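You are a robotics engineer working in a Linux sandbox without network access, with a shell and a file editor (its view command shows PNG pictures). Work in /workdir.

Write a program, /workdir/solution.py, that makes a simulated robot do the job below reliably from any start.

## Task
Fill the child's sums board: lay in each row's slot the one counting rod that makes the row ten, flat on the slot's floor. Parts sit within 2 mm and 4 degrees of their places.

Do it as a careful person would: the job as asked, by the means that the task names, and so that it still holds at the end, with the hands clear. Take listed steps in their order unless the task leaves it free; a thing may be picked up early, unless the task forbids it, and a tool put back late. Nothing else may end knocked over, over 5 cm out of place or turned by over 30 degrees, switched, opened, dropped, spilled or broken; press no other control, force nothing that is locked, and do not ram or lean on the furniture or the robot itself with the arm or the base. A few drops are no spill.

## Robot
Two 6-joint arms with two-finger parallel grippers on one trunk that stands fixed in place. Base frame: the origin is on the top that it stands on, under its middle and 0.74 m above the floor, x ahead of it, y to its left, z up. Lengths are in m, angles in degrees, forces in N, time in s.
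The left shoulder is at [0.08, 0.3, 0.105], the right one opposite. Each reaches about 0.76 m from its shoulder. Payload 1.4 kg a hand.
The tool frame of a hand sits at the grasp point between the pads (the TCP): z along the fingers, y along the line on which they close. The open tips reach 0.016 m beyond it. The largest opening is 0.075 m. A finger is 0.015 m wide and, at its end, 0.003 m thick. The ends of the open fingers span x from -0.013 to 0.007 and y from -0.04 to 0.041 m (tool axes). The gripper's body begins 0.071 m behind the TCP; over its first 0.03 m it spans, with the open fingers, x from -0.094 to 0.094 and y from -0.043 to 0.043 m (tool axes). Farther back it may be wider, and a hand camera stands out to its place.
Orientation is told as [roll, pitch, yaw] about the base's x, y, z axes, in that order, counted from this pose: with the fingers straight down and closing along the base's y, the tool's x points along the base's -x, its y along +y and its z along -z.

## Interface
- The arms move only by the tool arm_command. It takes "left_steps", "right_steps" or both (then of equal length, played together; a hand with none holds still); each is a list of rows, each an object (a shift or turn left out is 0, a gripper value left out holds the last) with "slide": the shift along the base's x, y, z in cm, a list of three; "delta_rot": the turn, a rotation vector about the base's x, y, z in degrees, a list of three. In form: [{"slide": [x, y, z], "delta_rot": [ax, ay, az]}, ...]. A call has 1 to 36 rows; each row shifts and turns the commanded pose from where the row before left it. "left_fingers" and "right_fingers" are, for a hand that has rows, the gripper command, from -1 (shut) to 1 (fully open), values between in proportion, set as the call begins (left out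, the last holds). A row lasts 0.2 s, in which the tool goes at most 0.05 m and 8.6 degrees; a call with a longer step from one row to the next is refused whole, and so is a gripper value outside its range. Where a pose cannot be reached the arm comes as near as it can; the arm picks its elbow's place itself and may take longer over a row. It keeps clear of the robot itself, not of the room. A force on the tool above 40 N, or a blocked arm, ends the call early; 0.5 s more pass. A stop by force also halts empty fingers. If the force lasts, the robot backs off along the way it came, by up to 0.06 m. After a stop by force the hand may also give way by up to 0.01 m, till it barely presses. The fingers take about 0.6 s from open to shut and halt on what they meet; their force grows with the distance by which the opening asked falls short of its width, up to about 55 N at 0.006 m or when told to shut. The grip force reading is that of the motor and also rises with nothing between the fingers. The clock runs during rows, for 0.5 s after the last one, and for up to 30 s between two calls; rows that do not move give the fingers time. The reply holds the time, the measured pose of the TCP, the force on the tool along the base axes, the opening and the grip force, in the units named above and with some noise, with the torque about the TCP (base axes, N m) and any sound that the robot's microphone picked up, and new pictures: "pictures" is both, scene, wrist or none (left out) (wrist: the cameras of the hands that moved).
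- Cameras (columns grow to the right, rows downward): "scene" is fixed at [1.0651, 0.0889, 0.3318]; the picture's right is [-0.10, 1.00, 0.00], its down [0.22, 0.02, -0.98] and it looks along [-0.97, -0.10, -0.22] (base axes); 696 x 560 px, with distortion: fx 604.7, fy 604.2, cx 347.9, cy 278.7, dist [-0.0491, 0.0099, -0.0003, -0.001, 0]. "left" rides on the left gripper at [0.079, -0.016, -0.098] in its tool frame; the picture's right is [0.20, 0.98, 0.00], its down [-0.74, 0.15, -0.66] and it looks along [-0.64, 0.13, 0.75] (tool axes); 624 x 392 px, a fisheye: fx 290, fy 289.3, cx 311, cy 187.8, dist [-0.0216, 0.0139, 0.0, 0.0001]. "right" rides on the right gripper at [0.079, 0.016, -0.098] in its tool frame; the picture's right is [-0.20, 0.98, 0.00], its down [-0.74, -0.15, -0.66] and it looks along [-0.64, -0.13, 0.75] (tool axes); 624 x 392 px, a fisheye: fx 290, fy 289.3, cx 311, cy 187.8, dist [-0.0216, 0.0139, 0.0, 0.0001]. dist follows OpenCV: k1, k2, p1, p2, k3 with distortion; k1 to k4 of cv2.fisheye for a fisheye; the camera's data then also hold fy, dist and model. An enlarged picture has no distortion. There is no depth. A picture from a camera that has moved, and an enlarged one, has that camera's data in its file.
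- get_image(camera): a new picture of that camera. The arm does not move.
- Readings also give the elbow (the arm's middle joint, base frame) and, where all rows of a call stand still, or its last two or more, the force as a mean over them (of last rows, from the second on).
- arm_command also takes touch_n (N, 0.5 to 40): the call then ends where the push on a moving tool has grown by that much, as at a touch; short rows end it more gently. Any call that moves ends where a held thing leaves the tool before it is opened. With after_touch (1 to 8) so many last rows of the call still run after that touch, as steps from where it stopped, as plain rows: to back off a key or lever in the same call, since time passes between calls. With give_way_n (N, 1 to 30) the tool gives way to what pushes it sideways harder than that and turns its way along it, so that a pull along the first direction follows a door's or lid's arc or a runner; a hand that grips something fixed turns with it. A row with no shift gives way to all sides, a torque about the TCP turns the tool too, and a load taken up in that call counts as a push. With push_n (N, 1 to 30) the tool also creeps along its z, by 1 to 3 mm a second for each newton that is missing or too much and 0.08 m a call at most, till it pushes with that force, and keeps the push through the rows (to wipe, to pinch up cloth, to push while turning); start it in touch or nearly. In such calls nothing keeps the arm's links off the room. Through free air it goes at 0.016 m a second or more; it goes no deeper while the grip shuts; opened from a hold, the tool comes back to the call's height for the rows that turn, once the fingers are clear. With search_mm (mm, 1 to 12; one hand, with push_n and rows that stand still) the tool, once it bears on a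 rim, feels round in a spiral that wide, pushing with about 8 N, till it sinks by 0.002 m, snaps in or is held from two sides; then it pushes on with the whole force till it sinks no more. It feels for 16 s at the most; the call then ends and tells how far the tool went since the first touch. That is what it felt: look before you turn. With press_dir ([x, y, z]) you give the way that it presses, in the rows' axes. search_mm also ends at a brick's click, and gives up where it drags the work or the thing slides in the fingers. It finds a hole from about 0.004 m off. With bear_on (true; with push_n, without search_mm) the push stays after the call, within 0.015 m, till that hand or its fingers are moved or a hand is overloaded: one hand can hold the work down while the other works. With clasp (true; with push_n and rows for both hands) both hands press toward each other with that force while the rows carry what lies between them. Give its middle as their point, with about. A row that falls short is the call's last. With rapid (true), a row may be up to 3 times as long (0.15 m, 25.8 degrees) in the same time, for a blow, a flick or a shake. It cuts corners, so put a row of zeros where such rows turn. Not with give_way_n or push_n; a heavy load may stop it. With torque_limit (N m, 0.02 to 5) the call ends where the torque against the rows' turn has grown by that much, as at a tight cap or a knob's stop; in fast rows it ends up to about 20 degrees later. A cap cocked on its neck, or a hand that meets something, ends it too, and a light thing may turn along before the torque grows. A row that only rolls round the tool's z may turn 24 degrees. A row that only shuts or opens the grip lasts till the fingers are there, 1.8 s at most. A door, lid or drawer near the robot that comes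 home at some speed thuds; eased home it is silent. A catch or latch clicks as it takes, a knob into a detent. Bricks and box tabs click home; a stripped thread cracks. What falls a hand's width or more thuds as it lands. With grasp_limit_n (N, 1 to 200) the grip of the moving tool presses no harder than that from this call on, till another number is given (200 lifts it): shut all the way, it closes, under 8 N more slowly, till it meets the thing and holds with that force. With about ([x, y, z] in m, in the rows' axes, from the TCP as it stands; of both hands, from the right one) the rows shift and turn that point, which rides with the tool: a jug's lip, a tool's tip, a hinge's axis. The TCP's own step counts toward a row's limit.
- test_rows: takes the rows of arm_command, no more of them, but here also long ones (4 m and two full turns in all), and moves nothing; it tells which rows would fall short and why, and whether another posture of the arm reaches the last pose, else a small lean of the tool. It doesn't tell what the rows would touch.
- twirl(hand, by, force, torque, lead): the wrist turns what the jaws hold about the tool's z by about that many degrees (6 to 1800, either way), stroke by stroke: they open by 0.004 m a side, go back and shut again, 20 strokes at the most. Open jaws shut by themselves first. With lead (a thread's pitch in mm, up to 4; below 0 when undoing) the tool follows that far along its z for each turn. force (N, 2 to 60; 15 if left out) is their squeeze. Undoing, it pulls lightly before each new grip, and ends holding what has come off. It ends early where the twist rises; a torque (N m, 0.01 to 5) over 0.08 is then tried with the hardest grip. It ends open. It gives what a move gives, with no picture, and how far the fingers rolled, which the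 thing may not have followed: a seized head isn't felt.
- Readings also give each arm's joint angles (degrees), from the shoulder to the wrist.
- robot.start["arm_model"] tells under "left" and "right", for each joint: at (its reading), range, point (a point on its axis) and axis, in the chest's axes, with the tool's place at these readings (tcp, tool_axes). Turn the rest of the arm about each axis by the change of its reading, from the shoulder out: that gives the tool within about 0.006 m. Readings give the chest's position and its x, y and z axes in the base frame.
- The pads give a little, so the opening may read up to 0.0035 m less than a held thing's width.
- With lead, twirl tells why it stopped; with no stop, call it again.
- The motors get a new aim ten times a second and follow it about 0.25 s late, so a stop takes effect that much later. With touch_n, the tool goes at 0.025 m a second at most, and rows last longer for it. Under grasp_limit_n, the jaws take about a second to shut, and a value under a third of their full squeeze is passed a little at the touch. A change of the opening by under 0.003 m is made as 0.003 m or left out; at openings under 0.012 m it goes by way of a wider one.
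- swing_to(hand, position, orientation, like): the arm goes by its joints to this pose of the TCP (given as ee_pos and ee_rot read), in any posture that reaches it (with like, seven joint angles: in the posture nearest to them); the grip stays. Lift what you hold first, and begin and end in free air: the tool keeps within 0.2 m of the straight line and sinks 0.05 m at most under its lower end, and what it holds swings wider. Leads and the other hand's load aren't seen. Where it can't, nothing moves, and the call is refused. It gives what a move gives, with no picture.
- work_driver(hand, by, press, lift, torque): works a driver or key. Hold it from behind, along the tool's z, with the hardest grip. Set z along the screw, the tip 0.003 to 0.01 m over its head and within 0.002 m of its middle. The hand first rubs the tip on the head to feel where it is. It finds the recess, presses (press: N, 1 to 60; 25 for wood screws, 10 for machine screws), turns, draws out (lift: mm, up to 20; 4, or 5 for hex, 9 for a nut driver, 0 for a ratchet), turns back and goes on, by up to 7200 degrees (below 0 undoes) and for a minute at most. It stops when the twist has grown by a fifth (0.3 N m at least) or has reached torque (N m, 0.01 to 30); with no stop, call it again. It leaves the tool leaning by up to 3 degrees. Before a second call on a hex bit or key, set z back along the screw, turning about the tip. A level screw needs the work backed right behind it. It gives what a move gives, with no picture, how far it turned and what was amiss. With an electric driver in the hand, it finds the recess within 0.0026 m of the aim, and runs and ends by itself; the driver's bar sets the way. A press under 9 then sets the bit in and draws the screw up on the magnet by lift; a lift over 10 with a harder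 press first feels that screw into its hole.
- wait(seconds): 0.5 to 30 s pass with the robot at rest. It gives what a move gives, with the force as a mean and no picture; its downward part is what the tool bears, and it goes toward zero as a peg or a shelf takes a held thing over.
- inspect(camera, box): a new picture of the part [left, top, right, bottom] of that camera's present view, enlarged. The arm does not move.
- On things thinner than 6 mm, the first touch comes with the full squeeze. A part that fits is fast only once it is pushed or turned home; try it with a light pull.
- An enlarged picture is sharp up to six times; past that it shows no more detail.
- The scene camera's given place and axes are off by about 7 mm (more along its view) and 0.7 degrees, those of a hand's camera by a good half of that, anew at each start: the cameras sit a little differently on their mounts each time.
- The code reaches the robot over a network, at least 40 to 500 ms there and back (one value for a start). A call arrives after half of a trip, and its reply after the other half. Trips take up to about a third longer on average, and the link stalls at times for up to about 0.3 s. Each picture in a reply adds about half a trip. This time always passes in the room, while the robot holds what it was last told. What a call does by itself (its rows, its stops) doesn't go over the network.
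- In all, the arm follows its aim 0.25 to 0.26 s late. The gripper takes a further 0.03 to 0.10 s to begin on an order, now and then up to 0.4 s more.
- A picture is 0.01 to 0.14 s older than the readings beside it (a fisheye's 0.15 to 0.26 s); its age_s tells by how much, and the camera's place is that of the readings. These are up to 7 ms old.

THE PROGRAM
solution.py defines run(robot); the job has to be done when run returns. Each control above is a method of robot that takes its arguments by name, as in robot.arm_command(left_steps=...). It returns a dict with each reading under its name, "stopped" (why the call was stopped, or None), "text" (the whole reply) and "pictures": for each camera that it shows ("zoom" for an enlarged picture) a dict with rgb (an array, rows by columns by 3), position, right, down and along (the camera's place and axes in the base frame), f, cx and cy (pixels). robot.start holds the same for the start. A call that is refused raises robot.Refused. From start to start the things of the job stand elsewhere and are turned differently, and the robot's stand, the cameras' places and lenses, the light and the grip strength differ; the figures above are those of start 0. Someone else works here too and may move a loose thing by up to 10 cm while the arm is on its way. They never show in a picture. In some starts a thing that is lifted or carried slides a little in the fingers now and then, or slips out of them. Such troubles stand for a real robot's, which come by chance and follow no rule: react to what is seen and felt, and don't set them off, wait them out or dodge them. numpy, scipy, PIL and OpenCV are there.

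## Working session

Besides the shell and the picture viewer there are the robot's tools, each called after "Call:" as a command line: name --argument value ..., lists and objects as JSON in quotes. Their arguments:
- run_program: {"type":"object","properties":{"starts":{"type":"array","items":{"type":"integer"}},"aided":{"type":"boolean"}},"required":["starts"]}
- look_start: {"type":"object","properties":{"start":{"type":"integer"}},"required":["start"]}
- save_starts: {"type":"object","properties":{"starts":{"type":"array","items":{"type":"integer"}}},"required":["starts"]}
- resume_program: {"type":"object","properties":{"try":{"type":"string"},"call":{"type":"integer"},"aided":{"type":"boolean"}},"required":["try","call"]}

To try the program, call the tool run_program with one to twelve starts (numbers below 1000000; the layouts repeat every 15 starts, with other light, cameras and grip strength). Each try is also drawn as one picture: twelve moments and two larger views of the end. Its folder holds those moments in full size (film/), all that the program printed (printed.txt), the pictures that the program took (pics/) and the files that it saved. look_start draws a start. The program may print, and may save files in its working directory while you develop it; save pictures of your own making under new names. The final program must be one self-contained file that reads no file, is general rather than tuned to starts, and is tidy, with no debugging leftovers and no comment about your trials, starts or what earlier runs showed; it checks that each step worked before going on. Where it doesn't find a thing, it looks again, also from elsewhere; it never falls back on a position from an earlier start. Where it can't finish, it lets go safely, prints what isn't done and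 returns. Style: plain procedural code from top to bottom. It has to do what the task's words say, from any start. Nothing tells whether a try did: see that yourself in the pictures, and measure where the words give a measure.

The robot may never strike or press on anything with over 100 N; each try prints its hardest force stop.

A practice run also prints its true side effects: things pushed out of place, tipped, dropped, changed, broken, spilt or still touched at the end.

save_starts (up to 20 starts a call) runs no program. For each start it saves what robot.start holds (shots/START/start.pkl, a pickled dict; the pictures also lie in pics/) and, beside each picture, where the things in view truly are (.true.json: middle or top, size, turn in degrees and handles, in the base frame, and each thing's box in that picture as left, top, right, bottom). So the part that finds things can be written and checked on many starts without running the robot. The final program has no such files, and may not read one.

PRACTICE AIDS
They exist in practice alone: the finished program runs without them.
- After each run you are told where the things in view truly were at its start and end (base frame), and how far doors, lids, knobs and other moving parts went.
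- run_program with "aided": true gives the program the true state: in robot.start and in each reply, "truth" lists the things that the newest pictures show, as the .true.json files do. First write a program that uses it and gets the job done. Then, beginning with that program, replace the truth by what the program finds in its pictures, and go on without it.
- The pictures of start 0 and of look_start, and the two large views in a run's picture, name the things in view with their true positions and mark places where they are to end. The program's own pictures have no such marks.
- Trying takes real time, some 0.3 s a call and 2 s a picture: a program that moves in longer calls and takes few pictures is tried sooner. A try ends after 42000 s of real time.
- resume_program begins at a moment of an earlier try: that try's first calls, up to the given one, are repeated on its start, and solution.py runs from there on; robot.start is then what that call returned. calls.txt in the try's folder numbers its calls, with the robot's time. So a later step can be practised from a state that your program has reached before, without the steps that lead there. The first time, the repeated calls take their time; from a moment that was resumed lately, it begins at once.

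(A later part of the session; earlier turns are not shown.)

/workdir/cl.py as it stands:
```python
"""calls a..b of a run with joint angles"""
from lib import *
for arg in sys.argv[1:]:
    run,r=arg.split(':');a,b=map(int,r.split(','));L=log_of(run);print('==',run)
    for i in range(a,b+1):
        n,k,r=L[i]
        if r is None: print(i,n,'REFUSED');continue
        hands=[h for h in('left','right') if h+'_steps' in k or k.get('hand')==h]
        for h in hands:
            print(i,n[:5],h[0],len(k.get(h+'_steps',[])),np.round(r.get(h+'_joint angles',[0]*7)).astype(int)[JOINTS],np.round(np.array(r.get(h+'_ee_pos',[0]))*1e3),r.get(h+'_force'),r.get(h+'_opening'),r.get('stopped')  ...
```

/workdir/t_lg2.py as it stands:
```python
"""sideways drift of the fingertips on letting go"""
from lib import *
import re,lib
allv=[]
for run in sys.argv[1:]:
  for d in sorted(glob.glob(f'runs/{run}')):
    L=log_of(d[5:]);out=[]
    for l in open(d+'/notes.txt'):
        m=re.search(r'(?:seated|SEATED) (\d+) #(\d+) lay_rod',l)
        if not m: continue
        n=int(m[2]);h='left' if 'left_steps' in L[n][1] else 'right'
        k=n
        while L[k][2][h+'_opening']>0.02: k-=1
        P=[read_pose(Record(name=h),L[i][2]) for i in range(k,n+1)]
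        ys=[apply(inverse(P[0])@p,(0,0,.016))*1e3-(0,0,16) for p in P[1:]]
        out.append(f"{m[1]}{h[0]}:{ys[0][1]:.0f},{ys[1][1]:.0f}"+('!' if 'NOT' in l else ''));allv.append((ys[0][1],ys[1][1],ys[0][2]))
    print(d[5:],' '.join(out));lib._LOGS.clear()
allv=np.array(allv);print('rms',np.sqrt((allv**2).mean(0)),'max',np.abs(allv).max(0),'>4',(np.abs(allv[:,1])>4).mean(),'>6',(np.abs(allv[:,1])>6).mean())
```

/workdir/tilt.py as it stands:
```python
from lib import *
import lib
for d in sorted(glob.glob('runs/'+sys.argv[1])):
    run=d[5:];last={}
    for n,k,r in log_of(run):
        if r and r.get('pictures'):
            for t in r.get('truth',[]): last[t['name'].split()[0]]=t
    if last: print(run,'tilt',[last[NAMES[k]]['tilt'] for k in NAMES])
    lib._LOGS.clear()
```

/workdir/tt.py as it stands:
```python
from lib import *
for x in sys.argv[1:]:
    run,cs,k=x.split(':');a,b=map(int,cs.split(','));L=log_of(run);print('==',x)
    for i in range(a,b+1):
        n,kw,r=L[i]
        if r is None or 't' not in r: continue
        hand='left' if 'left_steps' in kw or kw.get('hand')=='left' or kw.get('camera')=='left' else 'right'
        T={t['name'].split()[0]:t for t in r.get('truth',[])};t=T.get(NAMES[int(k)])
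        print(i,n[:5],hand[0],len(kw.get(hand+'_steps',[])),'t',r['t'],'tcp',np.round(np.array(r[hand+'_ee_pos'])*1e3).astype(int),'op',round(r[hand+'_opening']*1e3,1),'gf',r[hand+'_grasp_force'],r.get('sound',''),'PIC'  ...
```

Call:
run_program --starts '[45,52,53,54,55,56,57,58,59,60,61,62]' --aided true

```text
start 45: the program ran to its end; ended at 621 s after 169 calls; force stops 0; side effects: none; picture: runs/021_start45/film.png
truly, at the start (base frame, m): sums board middle [0.262, 0.022, 0.008], turned 88.0 degrees; red counting rod middle [0.322, -0.133, 0.009], turned 102.0 degrees; orange counting rod middle [0.35, 0.211, 0.009], turned 86.0 degrees; yellow counting rod middle [0.048, 0.139, 0.009], turned 58.0 degrees; green counting rod middle [0.387, -0.234, 0.009], turned 115.0 degrees; teal counting rod middle [0.132, -0.178, 0.009], turned 102.0 degrees; blue counting rod middle [0.272, 0.218, 0.009], turned 85.0 degrees; purple counting rod middle [0.196, -0.192, 0.009], turned 84.0 degrees; pink counting rod middle [0.428, 0.248, 0.009], turned 97.0 degrees; brown counting rod middle [0.215, 0.304, 0.009], turned 98.0 degrees; white counting rod middle [0.311, -0.251, 0.009], turned 97.0 degrees
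truly, at the end (base frame, m): sums board middle [0.262, 0.022, 0.008], turned 88.0 degrees; red counting rod middle [0.129, 0.101, 0.018], turned 88.0 degrees; orange counting rod middle [0.159, 0.092, 0.018], turned 88.0 degrees; yellow counting rod middle [0.189, 0.081, 0.018], turned 88.0 degrees; green counting rod middle [0.218, 0.071, 0.018], turned 88.0 degrees; teal counting rod middle [0.248, 0.061, 0.018], turned 88.0 degrees; blue counting rod middle [0.278, 0.052, 0.018], turned 88.0 degrees; purple counting rod middle [0.307, 0.041, 0.018], turned 88.0 degrees; pink counting rod middle [0.338, 0.031, 0.018], turned 88.0 degrees; brown counting rod middle [0.367, 0.021, 0.018], turned 88.0 degrees; white counting rod middle [0.397, 0.011, 0.018], turned 88.0 degrees
All ten rods were seen lying in their slots.
5 events

start 52: the program ran to its end; ended at 568 s after 176 calls; force stops 0; side effects: none; picture: runs/021_start52/film.png
truly, at the start (base frame, m): sums board middle [0.248, 0.008, 0.008], turned 86.0 degrees; red counting rod middle [0.149, -0.178, 0.009], turned 73.0 degrees; orange counting rod middle [0.328, 0.193, 0.009], turned 63.0 degrees; yellow counting rod middle [0.151, 0.201, 0.009], turned 71.0 degrees; green counting rod middle [0.407, -0.229, 0.009], turned 60.0 degrees; teal counting rod middle [0.045, -0.137, 0.009], turned 88.0 degrees; blue counting rod middle [0.269, 0.223, 0.009], turned 102.0 degrees; purple counting rod middle [0.197, -0.224, 0.009], turned 97.0 degrees; pink counting rod middle [0.392, 0.255, 0.009], turned 74.0 degrees; brown counting rod middle [0.22, 0.302, 0.009], turned 84.0 degrees; white counting rod middle [0.299, -0.242, 0.009], turned 75.0 degrees
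truly, at the end (base frame, m): sums board middle [0.248, 0.009, 0.008], turned 85.0 degrees; red counting rod middle [0.12, 0.095, 0.018], turned 175.0 degrees; orange counting rod middle [0.149, 0.084, 0.018], turned 85.0 degrees; yellow counting rod middle [0.178, 0.072, 0.018], turned 85.0 degrees; green counting rod middle [0.207, 0.06, 0.018], turned 85.0 degrees; teal counting rod middle [0.236, 0.049, 0.018], turned 85.0 degrees; blue counting rod middle [0.266, 0.038, 0.018], turned 85.0 degrees; purple counting rod middle [0.295, 0.025, 0.018], turned 85.0 degrees; pink counting rod middle [0.324, 0.014, 0.018], turned 85.0 degrees; brown counting rod middle [0.353, 0.003, 0.018], turned 85.0 degrees; white counting rod middle [0.382, -0.009, 0.018], turned 85.0 degrees
All ten rods were seen lying in their slots.
5 events

start 53: the program ran to its end; ended at 632 s after 210 calls; force stops 0; side effects: none; picture: runs/021_start53/film.png
truly, at the start (base frame, m): sums board middle [0.326, 0.219, 0.008], turned 50.0 degrees; red counting rod middle [0.32, 0.019, 0.009], turned 36.0 degrees; orange counting rod middle [0.509, 0.333, 0.009], turned 41.0 degrees; yellow counting rod middle [0.34, 0.475, 0.009], turned 15.0 degrees; green counting rod middle [0.144, -0.023, 0.009], turned 59.0 degrees; teal counting rod middle [0.063, 0.115, 0.009], turned 66.0 degrees; blue counting rod middle [0.476, 0.356, 0.009], turned 52.0 degrees; purple counting rod middle [0.122, 0.07, 0.009], turned 47.0 degrees; pink counting rod middle [0.591, 0.317, 0.009], turned 68.0 degrees; brown counting rod middle [0.442, 0.459, 0.009], turned 48.0 degrees; white counting rod middle [0.174, -0.054, 0.009], turned 50.0 degrees
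truly, at the end (base frame, m): sums board middle [0.319, 0.217, 0.008], turned 52.0 degrees; red counting rod middle [0.258, 0.359, 0.018], turned 52.0 degrees; orange counting rod middle [0.276, 0.334, 0.018], turned 51.0 degrees; yellow counting rod middle [0.294, 0.308, 0.018], turned 52.0 degrees; green counting rod middle [0.313, 0.283, 0.018], turned 53.0 degrees; teal counting rod middle [0.331, 0.257, 0.018], turned 52.0 degrees; blue counting rod middle [0.349, 0.231, 0.018], turned 52.0 degrees; purple counting rod middle [0.367, 0.206, 0.018], turned 52.0 degrees; pink counting rod middle [0.385, 0.18, 0.018], turned 52.0 degrees; brown counting rod middle [0.403, 0.154, 0.018], turned 52.0 degrees; white counting rod middle [0.421, 0.129, 0.018], turned -128.0 degrees
All ten rods were seen lying in their slots.
11 events

start 54: the program ran to its end; ended at 649 s after 263 calls; force stops 0; side effects: none; picture: runs/021_start54/film.png
truly, at the start (base frame, m): sums board middle [0.303, 0.212, 0.008], turned 78.0 degrees; red counting rod middle [0.126, 0.08, 0.009], turned 57.0 degrees; orange counting rod middle [0.487, 0.349, 0.009], turned 56.0 degrees; yellow counting rod middle [0.131, 0.438, 0.009], turned 42.0 degrees; green counting rod middle [0.365, -0.059, 0.009], turned 105.0 degrees; teal counting rod middle [0.012, 0.139, 0.009], turned 50.0 degrees; blue counting rod middle [0.313, 0.435, 0.009], turned 72.0 degrees; purple counting rod middle [0.157, -0.037, 0.009], turned 90.0 degrees; pink counting rod middle [0.457, 0.434, 0.009], turned 85.0 degrees; brown counting rod middle [0.274, 0.498, 0.009], turned 76.0 degrees; white counting rod middle [0.269, -0.09, 0.009], turned 76.0 degrees; clamp leaflet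 middle [0.123, 0.43, -0.247], turned 75.0 degrees
truly, at the end (base frame, m): sums board middle [0.298, 0.213, 0.008], turned 78.0 degrees; red counting rod middle [0.182, 0.313, 0.018], turned 78.0 degrees; orange counting rod middle [0.209, 0.298, 0.018], turned 78.0 degrees; yellow counting rod middle [0.237, 0.283, 0.018], turned 79.0 degrees; green counting rod middle [0.264, 0.268, 0.018], turned 78.0 degrees; teal counting rod middle [0.292, 0.254, 0.018], turned 79.0 degrees; blue counting rod middle [0.319, 0.238, 0.018], turned 78.0 degrees; purple counting rod middle [0.347, 0.224, 0.018], turned 78.0 degrees; pink counting rod middle [0.375, 0.209, 0.018], turned 78.0 degrees; brown counting rod middle [0.402, 0.194, 0.018], turned 79.0 degrees; white counting rod middle [0.43, 0.18, 0.018], turned 79.0 degrees
All ten rods were seen lying in their slots.
15 events

start 55: the program ran to its end; ended at 583 s after 167 calls; force stops 0; side effects: none; picture: runs/021_start55/film.png
truly, at the start (base frame, m): sums board middle [0.247, -0.017, 0.008], turned 90.0 degrees; red counting rod middle [0.322, -0.2, 0.009], turned 102.0 degrees; orange counting rod middle [0.285, 0.168, 0.009], turned 87.0 degrees; yellow counting rod middle [0.024, 0.148, 0.009], turned 107.0 degrees; green counting rod middle [0.375, -0.198, 0.009], turned 98.0 degrees; teal counting rod middle [0.227, -0.316, 0.009], turned 85.0 degrees; blue counting rod middle [0.242, 0.207, 0.009], turned 88.0 degrees; purple counting rod middle [0.14, -0.236, 0.009], turned 88.0 degrees; pink counting rod middle [0.372, 0.234, 0.009], turned 110.0 degrees; brown counting rod middle [0.164, 0.221, 0.009], turned 77.0 degrees; white counting rod middle [0.302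, -0.328, 0.009], turned 89.0 degrees
truly, at the end (base frame, m): sums board middle [0.254, -0.023, 0.008], turned 96.0 degrees; red counting rod middle [0.112, 0.039, 0.018], turned 95.0 degrees; orange counting rod middle [0.144, 0.033, 0.018], turned 95.0 degrees; yellow counting rod middle [0.174, 0.026, 0.018], turned 96.0 degrees; green counting rod middle [0.205, 0.021, 0.018], turned 96.0 degrees; teal counting rod middle [0.236, 0.014, 0.018], turned 95.0 degrees; blue counting rod middle [0.267, 0.009, 0.018], turned 96.0 degrees; purple counting rod middle [0.297, 0.002, 0.018], turned 95.0 degrees; pink counting rod middle [0.328, -0.003, 0.018], turned 96.0 degrees; brown counting rod middle [0.359, -0.01, 0.018], turned 96.0 degrees; white counting rod middle [0.389, -0.016, 0.018], turned 96.0 degrees
All ten rods were seen lying in their slots.
2 events

start 56: the program ran to its end; ended at 571 s after 176 calls; force stops 0; side effects: none; picture: runs/021_start56/film.png
truly, at the start (base frame, m): sums board middle [0.276, 0.011, 0.008], turned 89.0 degrees; red counting rod middle [0.236, -0.157, 0.009], turned 108.0 degrees; orange counting rod middle [0.34, 0.221, 0.009], turned 63.0 degrees; yellow counting rod middle [0.046, 0.149, 0.009], turned 50.0 degrees; green counting rod middle [0.385, -0.183, 0.009], turned 65.0 degrees; teal counting rod middle [0.112, -0.192, 0.009], turned 94.0 degrees; blue counting rod middle [0.282, 0.242, 0.009], turned 88.0 degrees; purple counting rod middle [0.225, -0.267, 0.009], turned 99.0 degrees; pink counting rod middle [0.393, 0.229, 0.009], turned 91.0 degrees; brown counting rod middle [0.227, 0.256, 0.009], turned 77.0 degrees; white counting rod middle [0.298, -0.264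, 0.009], turned 87.0 degrees
truly, at the end (base frame, m): sums board middle [0.276, 0.012, 0.008], turned 89.0 degrees; red counting rod middle [0.142, 0.09, 0.018], turned 89.0 degrees; orange counting rod middle [0.173, 0.08, 0.018], turned 88.0 degrees; yellow counting rod middle [0.202, 0.071, 0.018], turned 88.0 degrees; green counting rod middle [0.232, 0.06, 0.018], turned 89.0 degrees; teal counting rod middle [0.261, 0.052, 0.018], turned 89.0 degrees; blue counting rod middle [0.292, 0.042, 0.018], turned 89.0 degrees; purple counting rod middle [0.321, 0.032, 0.018], turned 89.0 degrees; pink counting rod middle [0.351, 0.023, 0.018], turned 89.0 degrees; brown counting rod middle [0.381, 0.013, 0.018], turned 89.0 degrees; white counting rod middle [0.411, 0.003, 0.018], turned 89.0 degrees
All ten rods were seen lying in their slots.
5 events

start 57: the program ran to its end; ended at 606 s after 170 calls; force stops 0; side effects: none; picture: runs/021_start57/film.png
truly, at the start (base frame, m): sums board middle [0.233, -0.006, 0.008], turned 83.0 degrees; red counting rod middle [0.298, -0.23, 0.009], turned 59.0 degrees; orange counting rod middle [0.337, 0.163, 0.009], turned 70.0 degrees; yellow counting rod middle [0.122, 0.187, 0.009], turned 48.0 degrees; green counting rod middle [0.386, -0.231, 0.009], turned 89.0 degrees; teal counting rod middle [-0.003, -0.139, 0.009], turned 120.0 degrees; blue counting rod middle [0.298, 0.235, 0.009], turned 95.0 degrees; purple counting rod middle [0.167, -0.239, 0.009], turned 81.0 degrees; pink counting rod middle [0.418, 0.21, 0.009], turned 84.0 degrees; brown counting rod middle [0.229, 0.222, 0.009], turned 71.0 degrees; white counting rod middle [0.214, -0.325, 0.009], turned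 74.0 degrees
truly, at the end (base frame, m): sums board middle [0.233, -0.002, 0.008], turned 83.0 degrees; red counting rod middle [0.109, 0.089, 0.018], turned 83.0 degrees; orange counting rod middle [0.137, 0.077, 0.018], turned 83.0 degrees; yellow counting rod middle [0.166, 0.064, 0.018], turned 83.0 degrees; green counting rod middle [0.195, 0.051, 0.018], turned 83.0 degrees; teal counting rod middle [0.223, 0.039, 0.018], turned 83.0 degrees; blue counting rod middle [0.252, 0.026, 0.018], turned 82.0 degrees; purple counting rod middle [0.281, 0.012, 0.018], turned 83.0 degrees; pink counting rod middle [0.309, 0.001, 0.018], turned 82.0 degrees; brown counting rod middle [0.338, -0.012, 0.018], turned 83.0 degrees; white counting rod middle [0.367, -0.026, 0.018], turned 83.0 degrees
All ten rods were seen lying in their slots.
4 events

start 58: the program ran to its end; ended at 607 s after 181 calls; force stops 0; side effects: none; picture: runs/021_start58/film.png
truly, at the start (base frame, m): sums board middle [0.302, 0.295, 0.008], turned 89.0 degrees; red counting rod middle [0.26, 0.108, 0.009], turned 78.0 degrees; orange counting rod middle [0.391, 0.485, 0.009], turned 57.0 degrees; yellow counting rod middle [0.093, 0.456, 0.009], turned 81.0 degrees; green counting rod middle [0.362, 0.052, 0.009], turned 58.0 degrees; teal counting rod middle [0.056, 0.123, 0.009], turned 106.0 degrees; blue counting rod middle [0.335, 0.561, 0.009], turned 82.0 degrees; purple counting rod middle [0.205, 0.06, 0.009], turned 76.0 degrees; pink counting rod middle [0.461, 0.547, 0.009], turned 76.0 degrees; brown counting rod middle [0.255, 0.557, 0.009], turned 88.0 degrees; white counting rod middle [0.294, 0.008, 0.009], turned 90.0 degrees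; clamp leaflet middle [0.103, 0.509, -0.247], turned 82.0 degrees
truly, at the end (base frame, m): sums board middle [0.293, 0.295, 0.008], turned 89.0 degrees; red counting rod middle [0.159, 0.372, 0.018], turned 89.0 degrees; orange counting rod middle [0.189, 0.362, 0.018], turned 89.0 degrees; yellow counting rod middle [0.218, 0.352, 0.018], turned 89.0 degrees; green counting rod middle [0.248, 0.344, 0.018], turned 89.0 degrees; teal counting rod middle [0.279, 0.334, 0.018], turned 89.0 degrees; blue counting rod middle [0.308, 0.324, 0.018], turned 89.0 degrees; purple counting rod middle [0.338, 0.315, 0.018], turned 90.0 degrees; pink counting rod middle [0.368, 0.305, 0.018], turned 90.0 degrees; brown counting rod middle [0.399, 0.296, 0.018], turned 89.0 degrees; white counting rod middle [0.428, 0.287, 0.018], turned 89.0 degrees
All ten rods were seen lying in their slots.
6 events

start 59: the program ran to its end; ended at 678 s after 183 calls; force stops 0; side effects: none; picture: runs/021_start59/film.png
truly, at the start (base frame, m): sums board middle [0.247, -0.073, 0.008], turned 82.0 degrees; red counting rod middle [0.259, -0.233, 0.009], turned 96.0 degrees; orange counting rod middle [0.357, 0.145, 0.009], turned 102.0 degrees; yellow counting rod middle [0.175, 0.164, 0.009], turned 62.0 degrees; green counting rod middle [0.324, -0.313, 0.009], turned 95.0 degrees; teal counting rod middle [-0.005, -0.124, 0.009], turned 49.0 degrees; blue counting rod middle [0.295, 0.16, 0.009], turned 93.0 degrees; purple counting rod middle [0.129, -0.328, 0.009], turned 78.0 degrees; pink counting rod middle [0.434, 0.16, 0.009], turned 83.0 degrees; brown counting rod middle [0.233, 0.165, 0.009], turned 73.0 degrees; white counting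 rod middle [0.227, -0.378, 0.009], turned 94.0 degrees
truly, at the end (base frame, m): sums board middle [0.247, -0.074, 0.008], turned 82.0 degrees; red counting rod middle [0.123, 0.019, 0.018], turned 82.0 degrees; orange counting rod middle [0.153, 0.006, 0.018], turned 82.0 degrees; yellow counting rod middle [0.181, -0.006, 0.018], turned 82.0 degrees; green counting rod middle [0.209, -0.02, 0.018], turned 82.0 degrees; teal counting rod middle [0.238, -0.033, 0.018], turned 82.0 degrees; blue counting rod middle [0.267, -0.046, 0.018], turned 82.0 degrees; purple counting rod middle [0.294, -0.059, 0.018], turned 82.0 degrees; pink counting rod middle [0.324, -0.071, 0.018], turned 82.0 degrees; brown counting rod middle [0.352, -0.085, 0.018], turned 82.0 degrees; white counting rod middle [0.381, -0.098, 0.018], turned 82.0 degrees
All ten rods were seen lying in their slots.
6 events

start 60: the program ran to its end; ended at 593 s after 167 calls; force stops 0; side effects: none; picture: runs/021_start60/film.png
truly, at the start (base frame, m): sums board middle [0.262, 0.022, 0.008], turned 88.0 degrees; red counting rod middle [0.322, -0.133, 0.009], turned 102.0 degrees; orange counting rod middle [0.35, 0.211, 0.009], turned 86.0 degrees; yellow counting rod middle [0.048, 0.139, 0.009], turned 58.0 degrees; green counting rod middle [0.387, -0.234, 0.009], turned 115.0 degrees; teal counting rod middle [0.132, -0.178, 0.009], turned 102.0 degrees; blue counting rod middle [0.272, 0.218, 0.009], turned 85.0 degrees; purple counting rod middle [0.196, -0.192, 0.009], turned 84.0 degrees; pink counting rod middle [0.428, 0.248, 0.009], turned 97.0 degrees; brown counting rod middle [0.215, 0.304, 0.009], turned 98.0 degrees; white counting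 rod middle [0.311, -0.251, 0.009], turned 97.0 degrees
truly, at the end (base frame, m): sums board middle [0.262, 0.023, 0.008], turned 88.0 degrees; red counting rod middle [0.13, 0.103, 0.018], turned 88.0 degrees; orange counting rod middle [0.159, 0.094, 0.018], turned 88.0 degrees; yellow counting rod middle [0.189, 0.083, 0.018], turned 88.0 degrees; green counting rod middle [0.219, 0.072, 0.018], turned 88.0 degrees; teal counting rod middle [0.249, 0.063, 0.018], turned 88.0 degrees; blue counting rod middle [0.278, 0.053, 0.018], turned 87.0 degrees; purple counting rod middle [0.308, 0.043, 0.018], turned 88.0 degrees; pink counting rod middle [0.337, 0.032, 0.018], turned 88.0 degrees; brown counting rod middle [0.367, 0.022, 0.018], turned 88.0 degrees; white counting rod middle [0.397, 0.011, 0.018], turned 88.0 degrees
All ten rods were seen lying in their slots.
0 events

start 61: the program ran to its end; ended at 475 s after 152 calls; force stops 0; side effects: none; picture: runs/021_start61/film.png
truly, at the start (base frame, m): sums board middle [0.31, 0.26, 0.008], turned 58.0 degrees; red counting rod middle [0.147, 0.122, 0.009], turned 40.0 degrees; orange counting rod middle [0.485, 0.428, 0.009], turned 35.0 degrees; yellow counting rod middle [0.332, 0.494, 0.009], turned 33.0 degrees; green counting rod middle [0.252, -0.031, 0.009], turned 52.0 degrees; teal counting rod middle [0.058, 0.104, 0.009], turned 16.0 degrees; blue counting rod middle [0.456, 0.467, 0.009], turned 45.0 degrees; purple counting rod middle [0.146, 0.031, 0.009], turned 62.0 degrees; pink counting rod middle [0.547, 0.368, 0.009], turned 60.0 degrees; brown counting rod middle [0.411, 0.5, 0.009], turned 62.0 degrees; white counting rod middle [0.192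, -0.019, 0.009], turned 44.0 degrees; clamp leaflet middle [0.246, 0.522, -0.247], turned 54.0 degrees
truly, at the end (base frame, m): sums board middle [0.306, 0.258, 0.008], turned 58.0 degrees; red counting rod middle [0.231, 0.394, 0.018], turned 57.0 degrees; orange counting rod middle [0.252, 0.37, 0.018], turned 58.0 degrees; yellow counting rod middle [0.273, 0.346, 0.018], turned 57.0 degrees; green counting rod middle [0.293, 0.322, 0.018], turned 58.0 degrees; teal counting rod middle [0.314, 0.299, 0.018], turned 58.0 degrees; blue counting rod middle [0.334, 0.275, 0.018], turned 58.0 degrees; purple counting rod middle [0.355, 0.252, 0.018], turned 58.0 degrees; pink counting rod middle [0.375, 0.229, 0.018], turned 58.0 degrees; brown counting rod middle [0.396, 0.205, 0.018], turned 58.0 degrees; white counting rod middle [0.417, 0.181, 0.018], turned 58.0 degrees
All ten rods were seen lying in their slots.
2 events

start 62: the program ran to its end; ended at 465 s after 153 calls; force stops 0; side effects: none; picture: runs/021_start62/film.png
truly, at the start (base frame, m): sums board middle [0.329, 0.238, 0.008], turned 53.0 degrees; red counting rod middle [0.196, 0.098, 0.009], turned 42.0 degrees; orange counting rod middle [0.47, 0.353, 0.009], turned 50.0 degrees; yellow counting rod middle [0.25, 0.477, 0.009], turned 64.0 degrees; green counting rod middle [0.307, -0.048, 0.009], turned 62.0 degrees; teal counting rod middle [0.056, 0.11, 0.009], turned 18.0 degrees; blue counting rod middle [0.461, 0.415, 0.009], turned 58.0 degrees; purple counting rod middle [0.112, 0.058, 0.009], turned 48.0 degrees; pink counting rod middle [0.556, 0.359, 0.009], turned 83.0 degrees; brown counting rod middle [0.407, 0.485, 0.009], turned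 50.0 degrees; white counting rod middle [0.227, -0.019, 0.009], turned 52.0 degrees; clamp leaflet middle [0.242, 0.505, -0.247], turned 55.0 degrees
truly, at the end (base frame, m): sums board middle [0.323, 0.235, 0.008], turned 53.0 degrees; red counting rod middle [0.26, 0.376, 0.018], turned 52.0 degrees; orange counting rod middle [0.279, 0.351, 0.018], turned 52.0 degrees; yellow counting rod middle [0.298, 0.325, 0.018], turned 53.0 degrees; green counting rod middle [0.315, 0.3, 0.018], turned 53.0 degrees; teal counting rod middle [0.334, 0.275, 0.018], turned 53.0 degrees; blue counting rod middle [0.353, 0.25, 0.018], turned 53.0 degrees; purple counting rod middle [0.371, 0.224, 0.018], turned 53.0 degrees; pink counting rod middle [0.39, 0.199, 0.018], turned 53.0 degrees; brown counting rod middle [0.408, 0.174, 0.018], turned 53.0 degrees; white counting rod middle [0.427, 0.148, 0.018], turned 53.0 degrees
All ten rods were seen lying in their slots.
1 events
```

```bash
cd /workdir; OMP_NUM_THREADS=1 python ev.py '021*' | cut -c1-400; OMP_NUM_THREADS=1 python t_lg2.py '021*'; python tilt.py '021*'
```

```text
===== 021_start45
board #8 6 [262.5, 27.2, 89.7]; find #13 [1, 2, 3, 4, 5, 6, 7, 8, 9, 10] missing [] fingers [5, 5]; 
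9#33 l c1.1 p8 r0 x55 follow #34 9 moved take_rod 
9#35 l c13.8 p16 r0 x55 slid #41 [0, 4.9, 0, -1.3, 0, 2.1]; g slid #42 [0, -5.8, 0, 0.3, 0, -0.6]; g g OK 
1#152 r c0.7 p-8 r0 x9 g g OK END #169 t 620.5 cpu 80.4;
===== 021_start52
board #8 6 [246.9, 7.8, 85.1]; find #13 [1, 2, 3, 4, 5, 6, 7, 8, 9, 10] missing [] fingers [5, 5]; 
2#130 l c-0.2 p0 r0 x18 g OK ? 
1#144 l c6.4 p-8 r0 x9 #147 arm_command None [' out of reach, approached as far as the arm can: row 2 (row 2: the; reach_down failed #149 ? ? ? 
1#157 r c11.5 p0 r0 x9 g g OK END #176 t 568.4 cpu 77.4;
===== 021_start53
board #8 6 [342, 208.8, 47.4]; find #10 [1, 2, 3, 4, 5, 6, 7, 8, 9, 10] missing [] fingers [5, 4]; 
10#12 l c0.4 p0 r0 x55 g g put_in failed #25; g put_in failed #31; g g g put_in failed #39; g g put_in failed #46; set_down 10 #53 True; board #60 6 [341.2, 209.9, 47.8]; 
8#89 l c4.9 p16 r-8 x55 others moved #91 
7#107 l c1.4 p8 r0 x55 follow #109 7 moved take_rod 
3#166 l c-0.6 p0 r0 x27 others moved #168 
1#195 l c-0.2 p0 r0 x9 g OK END #210 t 631.6 cpu 81.2;
===== 021_start54
board #8 6 [313, 203, 76]; find #15 [1, 2, 3, 4, 5, 6, 7, 8, 9, 10] missing [] fingers [5, 5]; 
10#18 l c0 p0 r0 x55 follow #19 10 moved take_rod 
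10#20 l c-0 p0 r0 x55 follow #21 10 moved take_rod 
9#37 l c0 p0 r0 x55 g g g NOT SEATED 9 #52 lay_rod; 
9#57 l c5.5 p0 r0 x55 g NOT SEATED 9 #69 lay_rod; 
6#101 l c0.3 p0 r0 x54 g OK ? ? ? ? ? ? ? ? ? ? ? ? 
5#127 l c12 p-8 r16 x45 follow #131 5 moved reach_down; reach_down failed #131 ? ? ? ? ? ? ? ? ? ? ? ? ? ? ? ? ? ? ? ? ? ? ? ? ? ? ? ? ? ? ? ? 
5#169 r c29.5 p-16 r0 x12 SHIFT tip [0, 0] [-210, 80] 0; follow #171 5 moved take_rod ? ? ? ? ? ? ? ? ? ? ? ? ? ? ? ? ? 
1#248 l c2.5 p16 r0 x9 g OK END #263 t 649.4 cpu 92.1;
===== 021_start55
board #8 6 [242.6, -20.8, 88]; find #12 [1, 2, 3, 4, 5, 6, 7, 8, 9, 10] missing [] fingers [5, 5]; 
3#115 r c5.3 p-16 r0 x27 g put_in failed #126; forget_board #128; g OK 
1#150 r c1 p0 r0 x9 g g OK END #167 t 583.3 cpu 78.3;
===== 021_start56
board #8 6 [273.3, 3.4, 87.5]; find #14 [1, 2, 3, 4, 5, 6, 7, 8, 9, 10] missing [] fingers [5, 5]; 
5#88 l c8.4 p-24 r0 x25 g NOT SEATED 5 #101 put_in; put_in failed #101; g OK OK 
1#157 r c-0.1 p0 r0 x9 follow #158 1 moved take_rod 
1#159 r c2 p0 r0 x9 g g OK END #176 t 570.6 cpu 78.8;
===== 021_start57
board #8 6 [231.1, -1.4, 83.2]; find #15 [1, 2, 3, 4, 5, 6, 7, 8, 9, 10] missing [] fingers [5, 5]; 
7#64 r c2.2 p0 r0 x55 follow #66 7 moved reach_down; reach_down failed #66 
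3#124 l c10.1 p-24 r8 x12 slid #132 [0, 0.8, 0, -0.3, 0, 1.8]; g OK 
1#153 r c0.4 p0 r0 x9 g g OK END #170 t 605.5 cpu 84.4;
===== 021_start58
board #8 6 [299.1, 295.5, 89]; find #11 [1, 2, 3, 4, 5, 6, 7, 8, 9, 10] missing [] fingers [5, 1]; 
10#13 l c0 p0 r0 x55 g g OK OK 
9#30 l c0.1 p0 r0 x55 g NOT SEATED 9 #43 lay_rod; 
7#60 l c-0.1 p0 r0 x55 others moved #62 
2#133 r c42.7 p24 r-8 x25 SHIFT tip [0, 0] [-330, 80] 0; follow #135 2 UNSEEN take_rod 
2#137 NO GRIP find #151 [2] missing [] fingers [5, 2]; 
1#166 l c2.2 p16 r0 x9 g OK END #181 t 606.6 cpu 67.4;
===== 021_start59
board #8 6 [238.1, -73.4, 81.9]; find #9 [1, 2, 3, 4, 5, 6, 7, 8, 9, 10] missing [] fingers [4, 5]; 
9#27 l c0.9 p-8 r0 x55 follow #28 9 moved take_rod 
8#46 l c0.3 p0 r0 x55 g OK ? ? ? ? ? ? ? 
7#68 r c40.6 p24 r-16 x114 SHIFT tip [0, 0] [-300, -100] 0; set_down 7 #78 True; 
1#165 r c-0 p0 r0 x9 g OK END #183 t 678 cpu 80.2;
===== 021_start60
board #8 6 [261.4, 27.8, 89.8]; find #12 [1, 2, 3, 4, 5, 6, 7, 8, 9, 10] missing [] fingers [5, 5]; 
1#149 r c0.7 p-8 r0 x9 g g g OK END #167 t 593.1 cpu 75.5;
===== 021_start61
board #8 6 [302.8, 254.5, 56]; find #10 [1, 2, 3, 4, 5, 6, 7, 8, 9, 10] missing [] fingers [5, 4]; 
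9#26 l c0 p0 r0 x55 g g g NOT SEATED 9 #41 lay_rod; 
1#137 l c-0.1 p0 r0 x9 g OK END #152 t 474.8 cpu 52.4;
===== 021_start62
board #8 6 [325.2, 237.9, 53.2]; find #10 [1, 2, 3, 4, 5, 6, 7, 8, 9, 10] missing [] fingers [5, 4]; 
1#138 l c0.3 p0 r0 x9 g OK END #153 t 464.5 cpu 54;
021_start45 10r:1,2 9l:1,-3 8l:2,3 7r:-2,-3 6l:-0,0 5r:-1,-3 4r:-1,-2 3r:-1,-2 2l:-0,-0 1r:1,-3
021_start52 10r:-1,-1 9l:3,-2 8l:0,2 7r:-1,-1 6l:2,-0 5l:1,2 4r:1,2 3l:1,-1 2l:-0,-2 1r:0,-0
021_start53 10l:-4,-4 9l:-3,-2 8l:3,1 7l:-3,0 6l:-1,1 5l:-0,0 4l:1,-2 3l:0,2 2l:-0,-0 1l:-1,2
021_start54 10l:1,-3 9l:-3,1! 9l:-3,-0! 8l:-3,-0 7l:3,2 6l:-2,1 5l:0,-2 4l:2,-0 3l:-1,0 2l:1,2 1l:-1,1
021_start55 10r:-1,2 9l:2,2 8l:3,3 7l:-3,1 6l:-0,2 5r:-1,-1 4r:-0,-0 3r:-4,-6 2l:1,2 1r:0,0
021_start45 tilt [0, 0, 0, 0, 0, 0, 0, 0, 0, 0]
021_start52 tilt [0, 0, 0, 0, 0, 0, 0, 0, 0, 0]
021_start53 tilt [0, 0, 0, 0, 0, 0, 0, 0, 0, 0]
021_start54 tilt [0, 0, 0, 0, 0, 0, 0, 0, 0, 0]
021_start55 tilt [0, 0, 0, 0, 0, 0, 0, 0, 0, 0]
021_start56 tilt [0, 0, 0, 0, 0, 0, 0, 0, 0, 0]
021_start57 tilt [0, 0, 0, 0, 0, 0, 0, 0, 0, 0]
021_start58 tilt [0, 0, 0, 0, 0, 0, 0, 0, 0, 0]
021_start59 tilt [0, 0, 0, 0, 0, 0, 0, 0, 0, 0]
021_start60 tilt [0, 0, 0, 0, 0, 0, 0, 0, 0, 0]
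021_start61 tilt [0, 0, 0, 0, 0, 0, 0, 0, 0, 0]
021_start62 tilt [0, 0, 0, 0, 0, 0, 0, 0, 0, 0]Traceback (most recent call last):
  File "/workdir/t_lg2.py", line 13, in <module>
    while L[k][2][h+'_opening']>0.02: k-=1
          ~~~~~~~^^^^^^^^^^^^^^
KeyError: 'left_opening'
```

```bash
cd /workdir && sed -n 1,32p runs/021_start53/notes.txt | cut -c1-200; echo; grep -n -A22 'ROD 9 #37' runs/021_start54/notes.txt | cut -c1-200; echo;  grep -A12 'ROD 3 #115' runs/021_start55/notes.txt | cut -c1-200; echo; grep -A12 'ROD 5 #88' runs/021_start56/notes.txt | cut -c1-200
```

```text
board #8 6 [342.0, 208.8, 47.4]
find #10 [1, 2, 3, 4, 5, 6, 7, 8, 9, 10] missing [] fingers [5, 4]
ROD 10 #12 t 0 ('left', 0.4, 'turn', [0, 0, 0], 'pitch', 0, 'roll', 0, 'reach', 55, 'open', 32, (0, 1))
 took 10 #19 (16.8, [0.0, 0.2, 0.0, -1.5, 0.0, 2.2])
  glide #21 near [-8.5, -5.7, 3.6] far [-3.1, 13.9] rp [14.6, 3.4] TRUE [-11, -2, 13] -2 14 15
  glide #22 near [-5.0, -5.3, 2.9] far [-3.9, 11.9] rp [14.9, 2.9] TRUE [-6, -2, 14] 0 14 15
  bear #24 near [3.4, -0.4, -2.7] far [-0.9, -7.8] rp [0.3, -1.6]
  !! put_in failed #25
  glide #28 near [-7.1, -5.1, 2.6] far [-3.8, 12.9] rp [15.0, 3.3] TRUE [-10, -1, 14] -3 16 15
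  bear #30 near [3.3, -0.9, -3.2] far [-1.0, -8.1] rp [0.2, -1.6]
  !! put_in failed #31
  glide #34 near [-7.2, -4.8, 4.5] far [-3.3, 14.7] rp [15.2, 3.3] TRUE [-9, -1, 16] -1 19 16
  glide #35 near [-6.3, -2.4, 2.0] far [-1.5, 12.0] rp [14.4, 3.2] TRUE [-8, 1, 15] -1 17 15
  glide #36 near [-6.6, -5.2, 2.7] far [-3.8, 13.4] rp [14.7, 3.4] TRUE [-9, -3, 15] -2 18 15
  bear #38 near [3.1, -1.0, -2.8] far [-0.7, -8.5] rp [0.3, -1.8]
  !! put_in failed #39
  glide #42 near [-6.1, -3.9, 4.0] far [-3.4, 14.8] rp [14.8, 3.5] TRUE [-8, -1, 16] -2 20 16
  glide #43 near [-6.5, -6.0, 4.2] far [-4.4, 13.3] rp [14.8, 2.9] TRUE [-9, -4, 18] 1 20 16
  bear #45 near [3.0, -2.2, -2.9] far [-1.6, -8.3] rp [0.6, -1.7]
  !! put_in failed #46
  !! set_down 10 #53 True
board #60 6 [341.2, 209.9, 47.8]
ROD 10 #63 t 0 ('left', 0.1, 'turn', [0, 0, 0], 'pitch', 0, 'roll', 0, 'reach', 55, 'open', 32, (180, -1))
 took 10 #68 (16.8, [0.0, 0.5, 0.0, -0.6, 0.0, 1.8])
  glide #70 near [-5.8, -6.5, 4.4] far [-4.6, 13.5] rp [14.8, 3.0] TRUE [-7, -2, 16] 2 17 15
  bear #72 near [0.9, 0.3, -7.4] far [1.3, -6.7] rp [-0.6, 0.2]
  seated 10 #75 lay_rod
ROD 9 #76 t 0 ('left', 0.1, 'turn', [0, 0, 180], 'pitch', 0, 'roll', 0, 'reach', 55, 'open', 32, (180, -1))
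 took 9 #81 (16.8, [0.0, -0.4, 0.0, -1.6, 0.0, -1.8])
  glide #83 near [-5.1, -7.2, 4.2] far [-5.8, 13.5] rp [14.6, 3.4] TRUE [-3, -2, 21] 7 21 15
  bear #85 near [-1.7, 0.6, -11.5] far [1.2, -9.5] rp [-0.6, 0.7]
  seated 9 #88 lay_rod

16:ROD 9 #37 t 0 ('left', 0.0, 'turn', [0, 0, 180], 'pitch', 0, 'roll', 0, 'reach', 55, 'open', 32, (180, -1))
17- took 9 #43 (17.0, [0.0, 0.2, 0.0, 2.5, 0.0, -0.1])
18-  glide #45 near [-6.9, -5.0, 3.1] far [-2.4, 12.5] rp [14.6, 3.4] TRUE [-7, 0, 18] 5 18 15
19-  glide #46 near [-3.2, -6.5, 3.6] far [-6.5, 12.4] rp [15.3, 3.1] TRUE [0, -3, 19] 6 19 16
20-  glide #47 near [-5.8, -4.0, 5.2] far [-2.7, 13.8] rp [14.7, 3.1] TRUE [-5, -1, 22] 9 22 15
21-  bear #49 near [-1.5, -2.1, -6.2] far [-0.6, -4.5] rp [0.7, 0.6]
22-  !! NOT SEATED 9 #52 lay_rod
23-  !! NOT SEATED 9 #53 inspect_slots
24-  !! NOT SEATED 9 #54 inspect_slots
25-  !! NOT SEATED 9 #55 inspect_slots
26-inspected #55 not done [1, 2, 3, 4, 5, 6, 7, 8, 9]
27-ROD 9 #57 t 0 ('left', 5.5, 'turn', [0, 0, 180], 'pitch', 0, 'roll', 0, 'reach', 55, 'open', 26, (180, -1))
28- took 9 #62 (17.0, [0.0, -0.2, 0.0, 1.5, 0.0, 1.5])
29-  glide #64 near [-6.8, -5.5, 3.9] far [-3.7, 13.6] rp [14.8, 3.5] TRUE [-7, -1, 16] 2 17 16
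30-  bear #66 near [0.1, -0.3, -6.7] far [1.0, -7.6] rp [0.0, -0.3]
31-  !! NOT SEATED 9 #69 lay_rod
32-inspected #70 not done [1, 2, 3, 4, 5, 6, 7, 8]
33-ROD 8 #72 t 0 ('left', 0.0, 'turn', [0, 0, 180], 'pitch', 0, 'roll', 0, 'reach', 55, 'open', 32, (180, -1))
34- took 8 #77 (17.0, [0.0, -0.3, 0.0, 1.9, 0.0, -1.7])
35-  glide #79 near [-6.4, -4.3, 2.8] far [-3.6, 12.3] rp [14.6, 3.8] TRUE [-6, -1, 16] 1 16 15
36-  glide #80 near [-7.0, -6.4, 5.1] far [-4.5, 14.0] rp [15.2, 3.6] TRUE [-6, -3, 20] 6 20 16
37-  bear #82 near [-0.2, 0.4, -7.0] far [1.1, -6.9] rp [0.0, 0.0]
38-  seated 8 #85 lay_rod

ROD 3 #115 t 0 ('right', 5.3, 'turn', [0, 0, 180], 'pitch', -16, 'roll', 0, 'reach', 27, 'open', 32, (180, -1))
 took 3 #121 (16.8, [0.0, -0.3, 0.0, 1.4, 0.0, -1.4])
  glide #123 near [-5.1, -6.4, 4.0] far [-5.5, 9.0] rp [14.8, 5.4] TRUE [0, -2, 16] 5 14 16
  bear #125 near [9.7, -0.3, -2.5] far [-0.6, -3.9] rp [-0.3, -1.5]
  !! put_in failed #126
  !! forget_board #128
  glide #129 near [-4.7, -6.2, 4.7] far [-5.5, 9.9] rp [14.9, 5.7] TRUE [-1, -2, 18] 7 16 16
  bear #131 near [5.0, 1.5, -7.6] far [2.0, -8.6] rp [-0.7, -1.1]
  seated 3 #134 lay_rod
ROD 2 #136 t 0 ('left', -1.0, 'turn', [0, 0, 0], 'pitch', 0, 'roll', 0, 'reach', 18, 'open', 32, (0, 1))
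 took 2 #141 (17.1, [0.0, 0.0, 0.0, 0.8, 0.0, -0.7])
  glide #143 near [-5.1, -5.8, 4.4] far [-5.1, 9.4] rp [14.9, 8.1] TRUE [-1, -2, 17] 6 15 17
  bear #145 near [0.3, -0.9, -8.9] far [-0.9, -8.8] rp [-0.2, 0.1]

ROD 5 #88 t 0 ('left', 8.4, 'turn', [0, 0, 0], 'pitch', -24, 'roll', 0, 'reach', 25, 'open', 32, (0, -1))
 took 5 #96 (16.8, [0.0, 0.1, 0.0, -0.8, 0.0, 1.3])
  glide #98 near [-5.9, -4.1, 7.3] far [-2.8, 14.0] rp [14.5, 4.4] TRUE [3, -3, 8] -3 5 15
  bear #100 near [-2.2, -3.4, 6.4] far [-2.6, 8.1] rp [0.1, 1.0]
  !! NOT SEATED 5 #101 put_in
  !! put_in failed #101
  glide #104 near [-7.1, -4.2, 4.7] far [-3.3, 11.4] rp [14.8, 4.3] TRUE [1, -4, 8] -3 5 16
  bear #106 near [-5.7, -0.0, -0.8] far [-0.0, 1.6] rp [-0.3, 1.5]
  seated 5 #107 put_in
  seated 5 #110 lay_rod
ROD 4 #112 t 0 ('right', 0.1, 'turn', [0, 0, 180], 'pitch', 0, 'roll', 0, 'reach', 36, 'open', 32, (180, 1))
 took 4 #117 (16.8, [0.0, 0.0, 0.0, -0.1, 0.0, -0.9])
  glide #119 near [-6.4, -7.3, 4.0] far [-6.3, 9.9] rp [15.0, 4.8] TRUE [-5, -6, 16] 4 14 16
```

```bash
cd /workdir && python tt.py 021_start53:13,34:10 021_start54:44,62:9 021_start55:116,134:3; python cl.py 021_start53:20,31 021_start55:122,131
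```

```text
== 021_start53:13,34:10
13 arm_c l 36 t 57.4 tcp [207  -7  68] op 31.9 gf 0.0  PIC (array([174, -54,   9]), 50.0, 0, [0.0, 0.018])
14 arm_c l 5 t 59.7 tcp [206  -7  48] op 31.9 gf 0.1  PIC (array([174, -54,   9]), 50.0, 0, [0.0, 0.018])
15 arm_c l 8 t 62.1 tcp [211  -6  26] op 31.9 gf 0.1  PIC (array([174, -54,   9]), 50.0, 0, [0.0, 0.018])
16 arm_c l 4 t 63.6 tcp [207  -8  27] op 31.9 gf 0.1  PIC (array([174, -54,   9]), 50.0, 0, [0.0, 0.018])
17 arm_c l 4 t 65.1 tcp [210  -1  28] op 31.9 gf 0.0  PIC (array([174, -54,   9]), 50.0, 0, [0.0, 0.018])
18 arm_c l 3 t 66.6 tcp [210  -1  29] op 16.8 gf 58.3   
19 arm_c l 7 t 68.6 tcp [211  -1  72] op 16.8 gf 58.0  PIC (array([173, -53,  53]), 51.0, 1, [0.044, 0.062])
20 arm_c l 16 t 72.9 tcp [446 167  65] op 16.8 gf 57.8  PIC (array([421, 122,  59]), 50.0, 15, [0.042, 0.076])
21 arm_c l 10 t 76.1 tcp [444 160  37] op 16.8 gf 57.9  PIC (array([420, 118,  31]), 49.0, 15, [0.014, 0.048])
22 arm_c l 4 t 78.1 tcp [448 166  39] op 16.8 gf 58.2  PIC (array([423, 122,  32]), 50.0, 15, [0.016, 0.048])
23 arm_c l 36 t 86.5 tcp [450 170  32] op 16.8 gf 57.4   
24 arm_c l 8 t 88.8 tcp [453 167  32] op 16.8 gf 57.6   
26 arm_c l 4 t 90.5 tcp [451 165  62] op 16.8 gf 57.5   
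27 arm_c l 6 t 92.3 tcp [449 164  65] op 16.8 gf 57.6  PIC (array([423, 120,  60]), 49.0, 16, [0.041, 0.08])
28 arm_c l 10 t 95.5 tcp [445 161  36] op 16.8 gf 57.7  PIC (array([420, 119,  32]), 49.0, 15, [0.013, 0.05])
29 arm_c l 36 t 103.9 tcp [451 171  31] op 16.8 gf 57.9   
30 arm_c l 8 t 106.1 tcp [453 168  32] op 16.8 gf 57.7   
32 arm_c l 4 t 107.9 tcp [452 164  63] op 16.8 gf 58.4   
33 arm_c l 6 t 109.7 tcp [447 164  66] op 16.8 gf 57.3  PIC (array([422, 120,  62]), 49.0, 16, [0.043, 0.08])
34 arm_c l 10 t 112.9 tcp [446 165  38] op 16.8 gf 58.2  PIC (array([421, 121,  34]), 49.0, 16, [0.015, 0.053])
== 021_start54:44,62:9
44 arm_c l 18 t 157.0 tcp [397 176  68] op 17.0 gf 54.7  PIC (array([403, 197,  63]), 78.0, 15, [0.048, 0.079])
45 arm_c l 9 t 160.0 tcp [402 180  41] op 17.0 gf 55.1  PIC (array([408, 200,  36]), 79.0, 15, [0.021, 0.052])
46 arm_c l 4 t 161.9 tcp [402 172  42] op 17.0 gf 55.9  PIC (array([409, 193,  37]), 78.0, 16, [0.022, 0.053])
47 arm_c l 4 t 163.9 tcp [402 179  45] op 17.0 gf 55.1  PIC (array([408, 198,  40]), 79.0, 15, [0.025, 0.056])
48 arm_c l 36 t 172.2 tcp [399 176  30] op 17.0 gf 54.9   
49 arm_c l 10 t 174.8 tcp [403 174  32] op 17.0 gf 54.8   
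50 arm_c l 3 t 176.0 tcp [406 174  32] op 26.0 gf 0.1   
51 arm_c l 4 t 177.3 tcp [405 176  62] op 26.0 gf 0.1   
52 arm_c l 5 t 178.9 tcp [405 177  93] op 32.0 gf 0.1  PIC (array([407, 195,  22]), 79.0, 3, [0.009, 0.034])
53 arm_c l 26 t 185.4 tcp [405 195  93] op 74.7 gf 0.2  PIC (array([407, 195,  22]), 79.0, 3, [0.009, 0.034])
54 arm_c l 8 t 188.2 tcp [406 196  88] op 74.7 gf 0.0  PIC (array([407, 195,  22]), 79.0, 3, [0.009, 0.034])
55 arm_c l 15 t 192.4 tcp [406 201  86] op 74.7 gf 0.1  PIC (array([407, 195,  22]), 79.0, 3, [0.009, 0.034])
56 arm_c l 3 t 198.7 tcp [406 201  86] op 31.8 gf 0.0   
58 arm_c l 19 t 203.2 tcp [400 168  74] op 25.7 gf 0.0  PIC (array([407, 195,  22]), 79.0, 3, [0.009, 0.034])
59 arm_c l 5 t 207.2 tcp [401 168  54] op 25.7 gf 0.1  PIC (array([407, 195,  22]), 79.0, 3, [0.009, 0.034])
60 arm_c l 8 t 209.5 tcp [404 174  32] op 25.7 gf 0.0  PIC (array([407, 195,  22]), 79.0, 3, [0.009, 0.034])
61 arm_c l 3 t 210.9 tcp [403 174  32] op 17.0 gf 54.9   
62 arm_c l 8 t 213.1 tcp [404 175  78] op 17.0 gf 55.5  PIC (array([408, 196,  67]), 79.0, 3, [0.054, 0.08])
== 021_start55:116,134:3
116 arm_c r 12 t 405.8 tcp [  9 159  84] op 31.8 gf 0.0  PIC (array([ 24, 148,   9]), 107.0, 0, [0.0, 0.018])
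117 arm_c r 7 t 408.4 tcp [ 10 152  55] op 31.8 gf 0.1  PIC (array([ 24, 148,   9]), 107.0, 0, [0.0, 0.018])
118 arm_c r 9 t 411.2 tcp [  9 158  32] op 31.8 gf 0.0  PIC (array([ 24, 148,   9]), 107.0, 0, [0.0, 0.018])
119 arm_c r 4 t 413.0 tcp [  8 163  34] op 31.8 gf 0.1  PIC (array([ 24, 148,   9]), 107.0, 0, [0.0, 0.018])
120 arm_c r 3 t 414.6 tcp [  8 163  33] op 16.8 gf 54.3   
121 arm_c r 7 t 416.8 tcp [ 10 161  81] op 16.8 gf 54.5  PIC (array([ 24, 146,  56]), 107.0, 0, [0.047, 0.065])
122 arm_c r 16 t 421.2 tcp [162  61  82] op 16.8 gf 54.1  PIC (array([176,  49,  60]), 92.0, 16, [0.047, 0.074])
123 arm_c r 9 t 424.4 tcp [160  61  56] op 16.8 gf 54.3  PIC (array([176,  48,  34]), 92.0, 16, [0.021, 0.048])
124 arm_c r 36 t 433.1 tcp [161  50  44] op 16.8 gf 53.9   
125 arm_c r 8 t 435.5 tcp [166  49  45] op 16.8 gf 54.4   
127 arm_c r 4 t 437.8 tcp [167  49  79] op 16.8 gf 53.9   
128 arm_c r 6 t 439.8 tcp [160  60  84] op 16.8 gf 54.2  PIC (array([175,  47,  61]), 92.0, 16, [0.047, 0.075])
129 arm_c r 10 t 443.6 tcp [165  47  58] op 16.8 gf 53.4  PIC (array([178,  35,  36]), 95.0, 16, [0.023, 0.05])
130 arm_c r 36 t 452.3 tcp [161  40  38] op 16.8 gf 54.0   
131 arm_c r 8 t 454.7 tcp [167  40  39] op 16.8 gf 54.0   
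132 arm_c r 3 t 456.3 tcp [170  48  41] op 25.8 gf 0.1   
133 arm_c r 4 t 457.9 tcp [172  40  72] op 25.8 gf 0.0   
134 arm_c r 5 t 459.7 tcp [174  39 104] op 31.8 gf 0.1  PIC (array([174,  25,  18]), 96.0, 0, [0.009, 0.027])
== 021_start53
20 arm_c l 16 [  22   20   94   56   82 -105] [446. 167.  65.] [1.2, -0.2, -0.5] 0.0168  
21 arm_c l 10 [  23   22   98   51   83 -105] [444. 160.  37.] [0.2, 0.2, 0.1] 0.0168  
22 arm_c l 4 [  22   22   99   50   83 -105] [448. 166.  39.] [0.3, -1.2, -1.0] 0.0168  
23 arm_c l 36 [  25   34   82   68   92 -103] [450. 170.  32.] [-1.7, 0.3, 6.3] 0.0168  
24 arm_c l 8 [  26   35   81   68   92 -103] [453. 167.  32.] [3.4, -0.6, 2.0] 0.0168  
26 arm_c l 4 [  26   34   76   75   92 -103] [451. 165.  62.] [-1.3, 1.2, -3.2] 0.0168  
27 arm_c l 6 [  22   21   94   56   83 -105] [449. 164.  65.] [2.9, -1.9, 0.8] 0.0168  
28 arm_c l 10 [  23   22   99   50   83 -105] [445. 161.  36.] [-1.0, -0.2, 1.1] 0.0168  
29 arm_c l 36 [  25   34   82   68   92 -103] [451. 171.  31.] [-0.2, 0.3, 6.8] 0.0168  
30 arm_c l 8 [  25   35   81   68   92 -103] [453. 168.  32.] [-1.5, 0.8, 0.1] 0.0168  
== 021_start55
122 arm_c r 16 [ 80   6 110  34  97 -18] [162.  61.  82.] [0.1, -0.7, 1.9] 0.0168  
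123 arm_c r 9 [ 80   8 114  29  97 -18] [160.  61.  56.] [-0.2, -0.9, 0.5] 0.0168  
124 arm_c r 36 [ 74  15 106  41  86 -19] [161.  50.  44.] [1.6, -3.0, 9.0] 0.0168  
125 arm_c r 8 [ 72  15 105  42  83 -20] [166.  49.  45.] [-0.5, -2.1, 1.8] 0.0168  
127 arm_c r 4 [ 72  13 100  48  83 -20] [167.  49.  79.] [-0.2, 0.0, -1.4] 0.0168  
128 arm_c r 6 [ 80   6 111  34  97 -18] [160.  60.  84.] [0.5, -0.6, 0.1] 0.0168  
129 arm_c r 10 [ 78   5 118  28  96 -21] [165.  47.  58.] [-0.4, 1.8, -0.2] 0.0168  
130 arm_c r 36 [ 73  13 110  39  83 -23] [161.  40.  38.] [0.7, -0.9, 4.7] 0.0168  
131 arm_c r 8 [ 71  14 108  40  81 -24] [167.  40.  39.] [-0.9, -1.3, -0.5] 0.0168  
```

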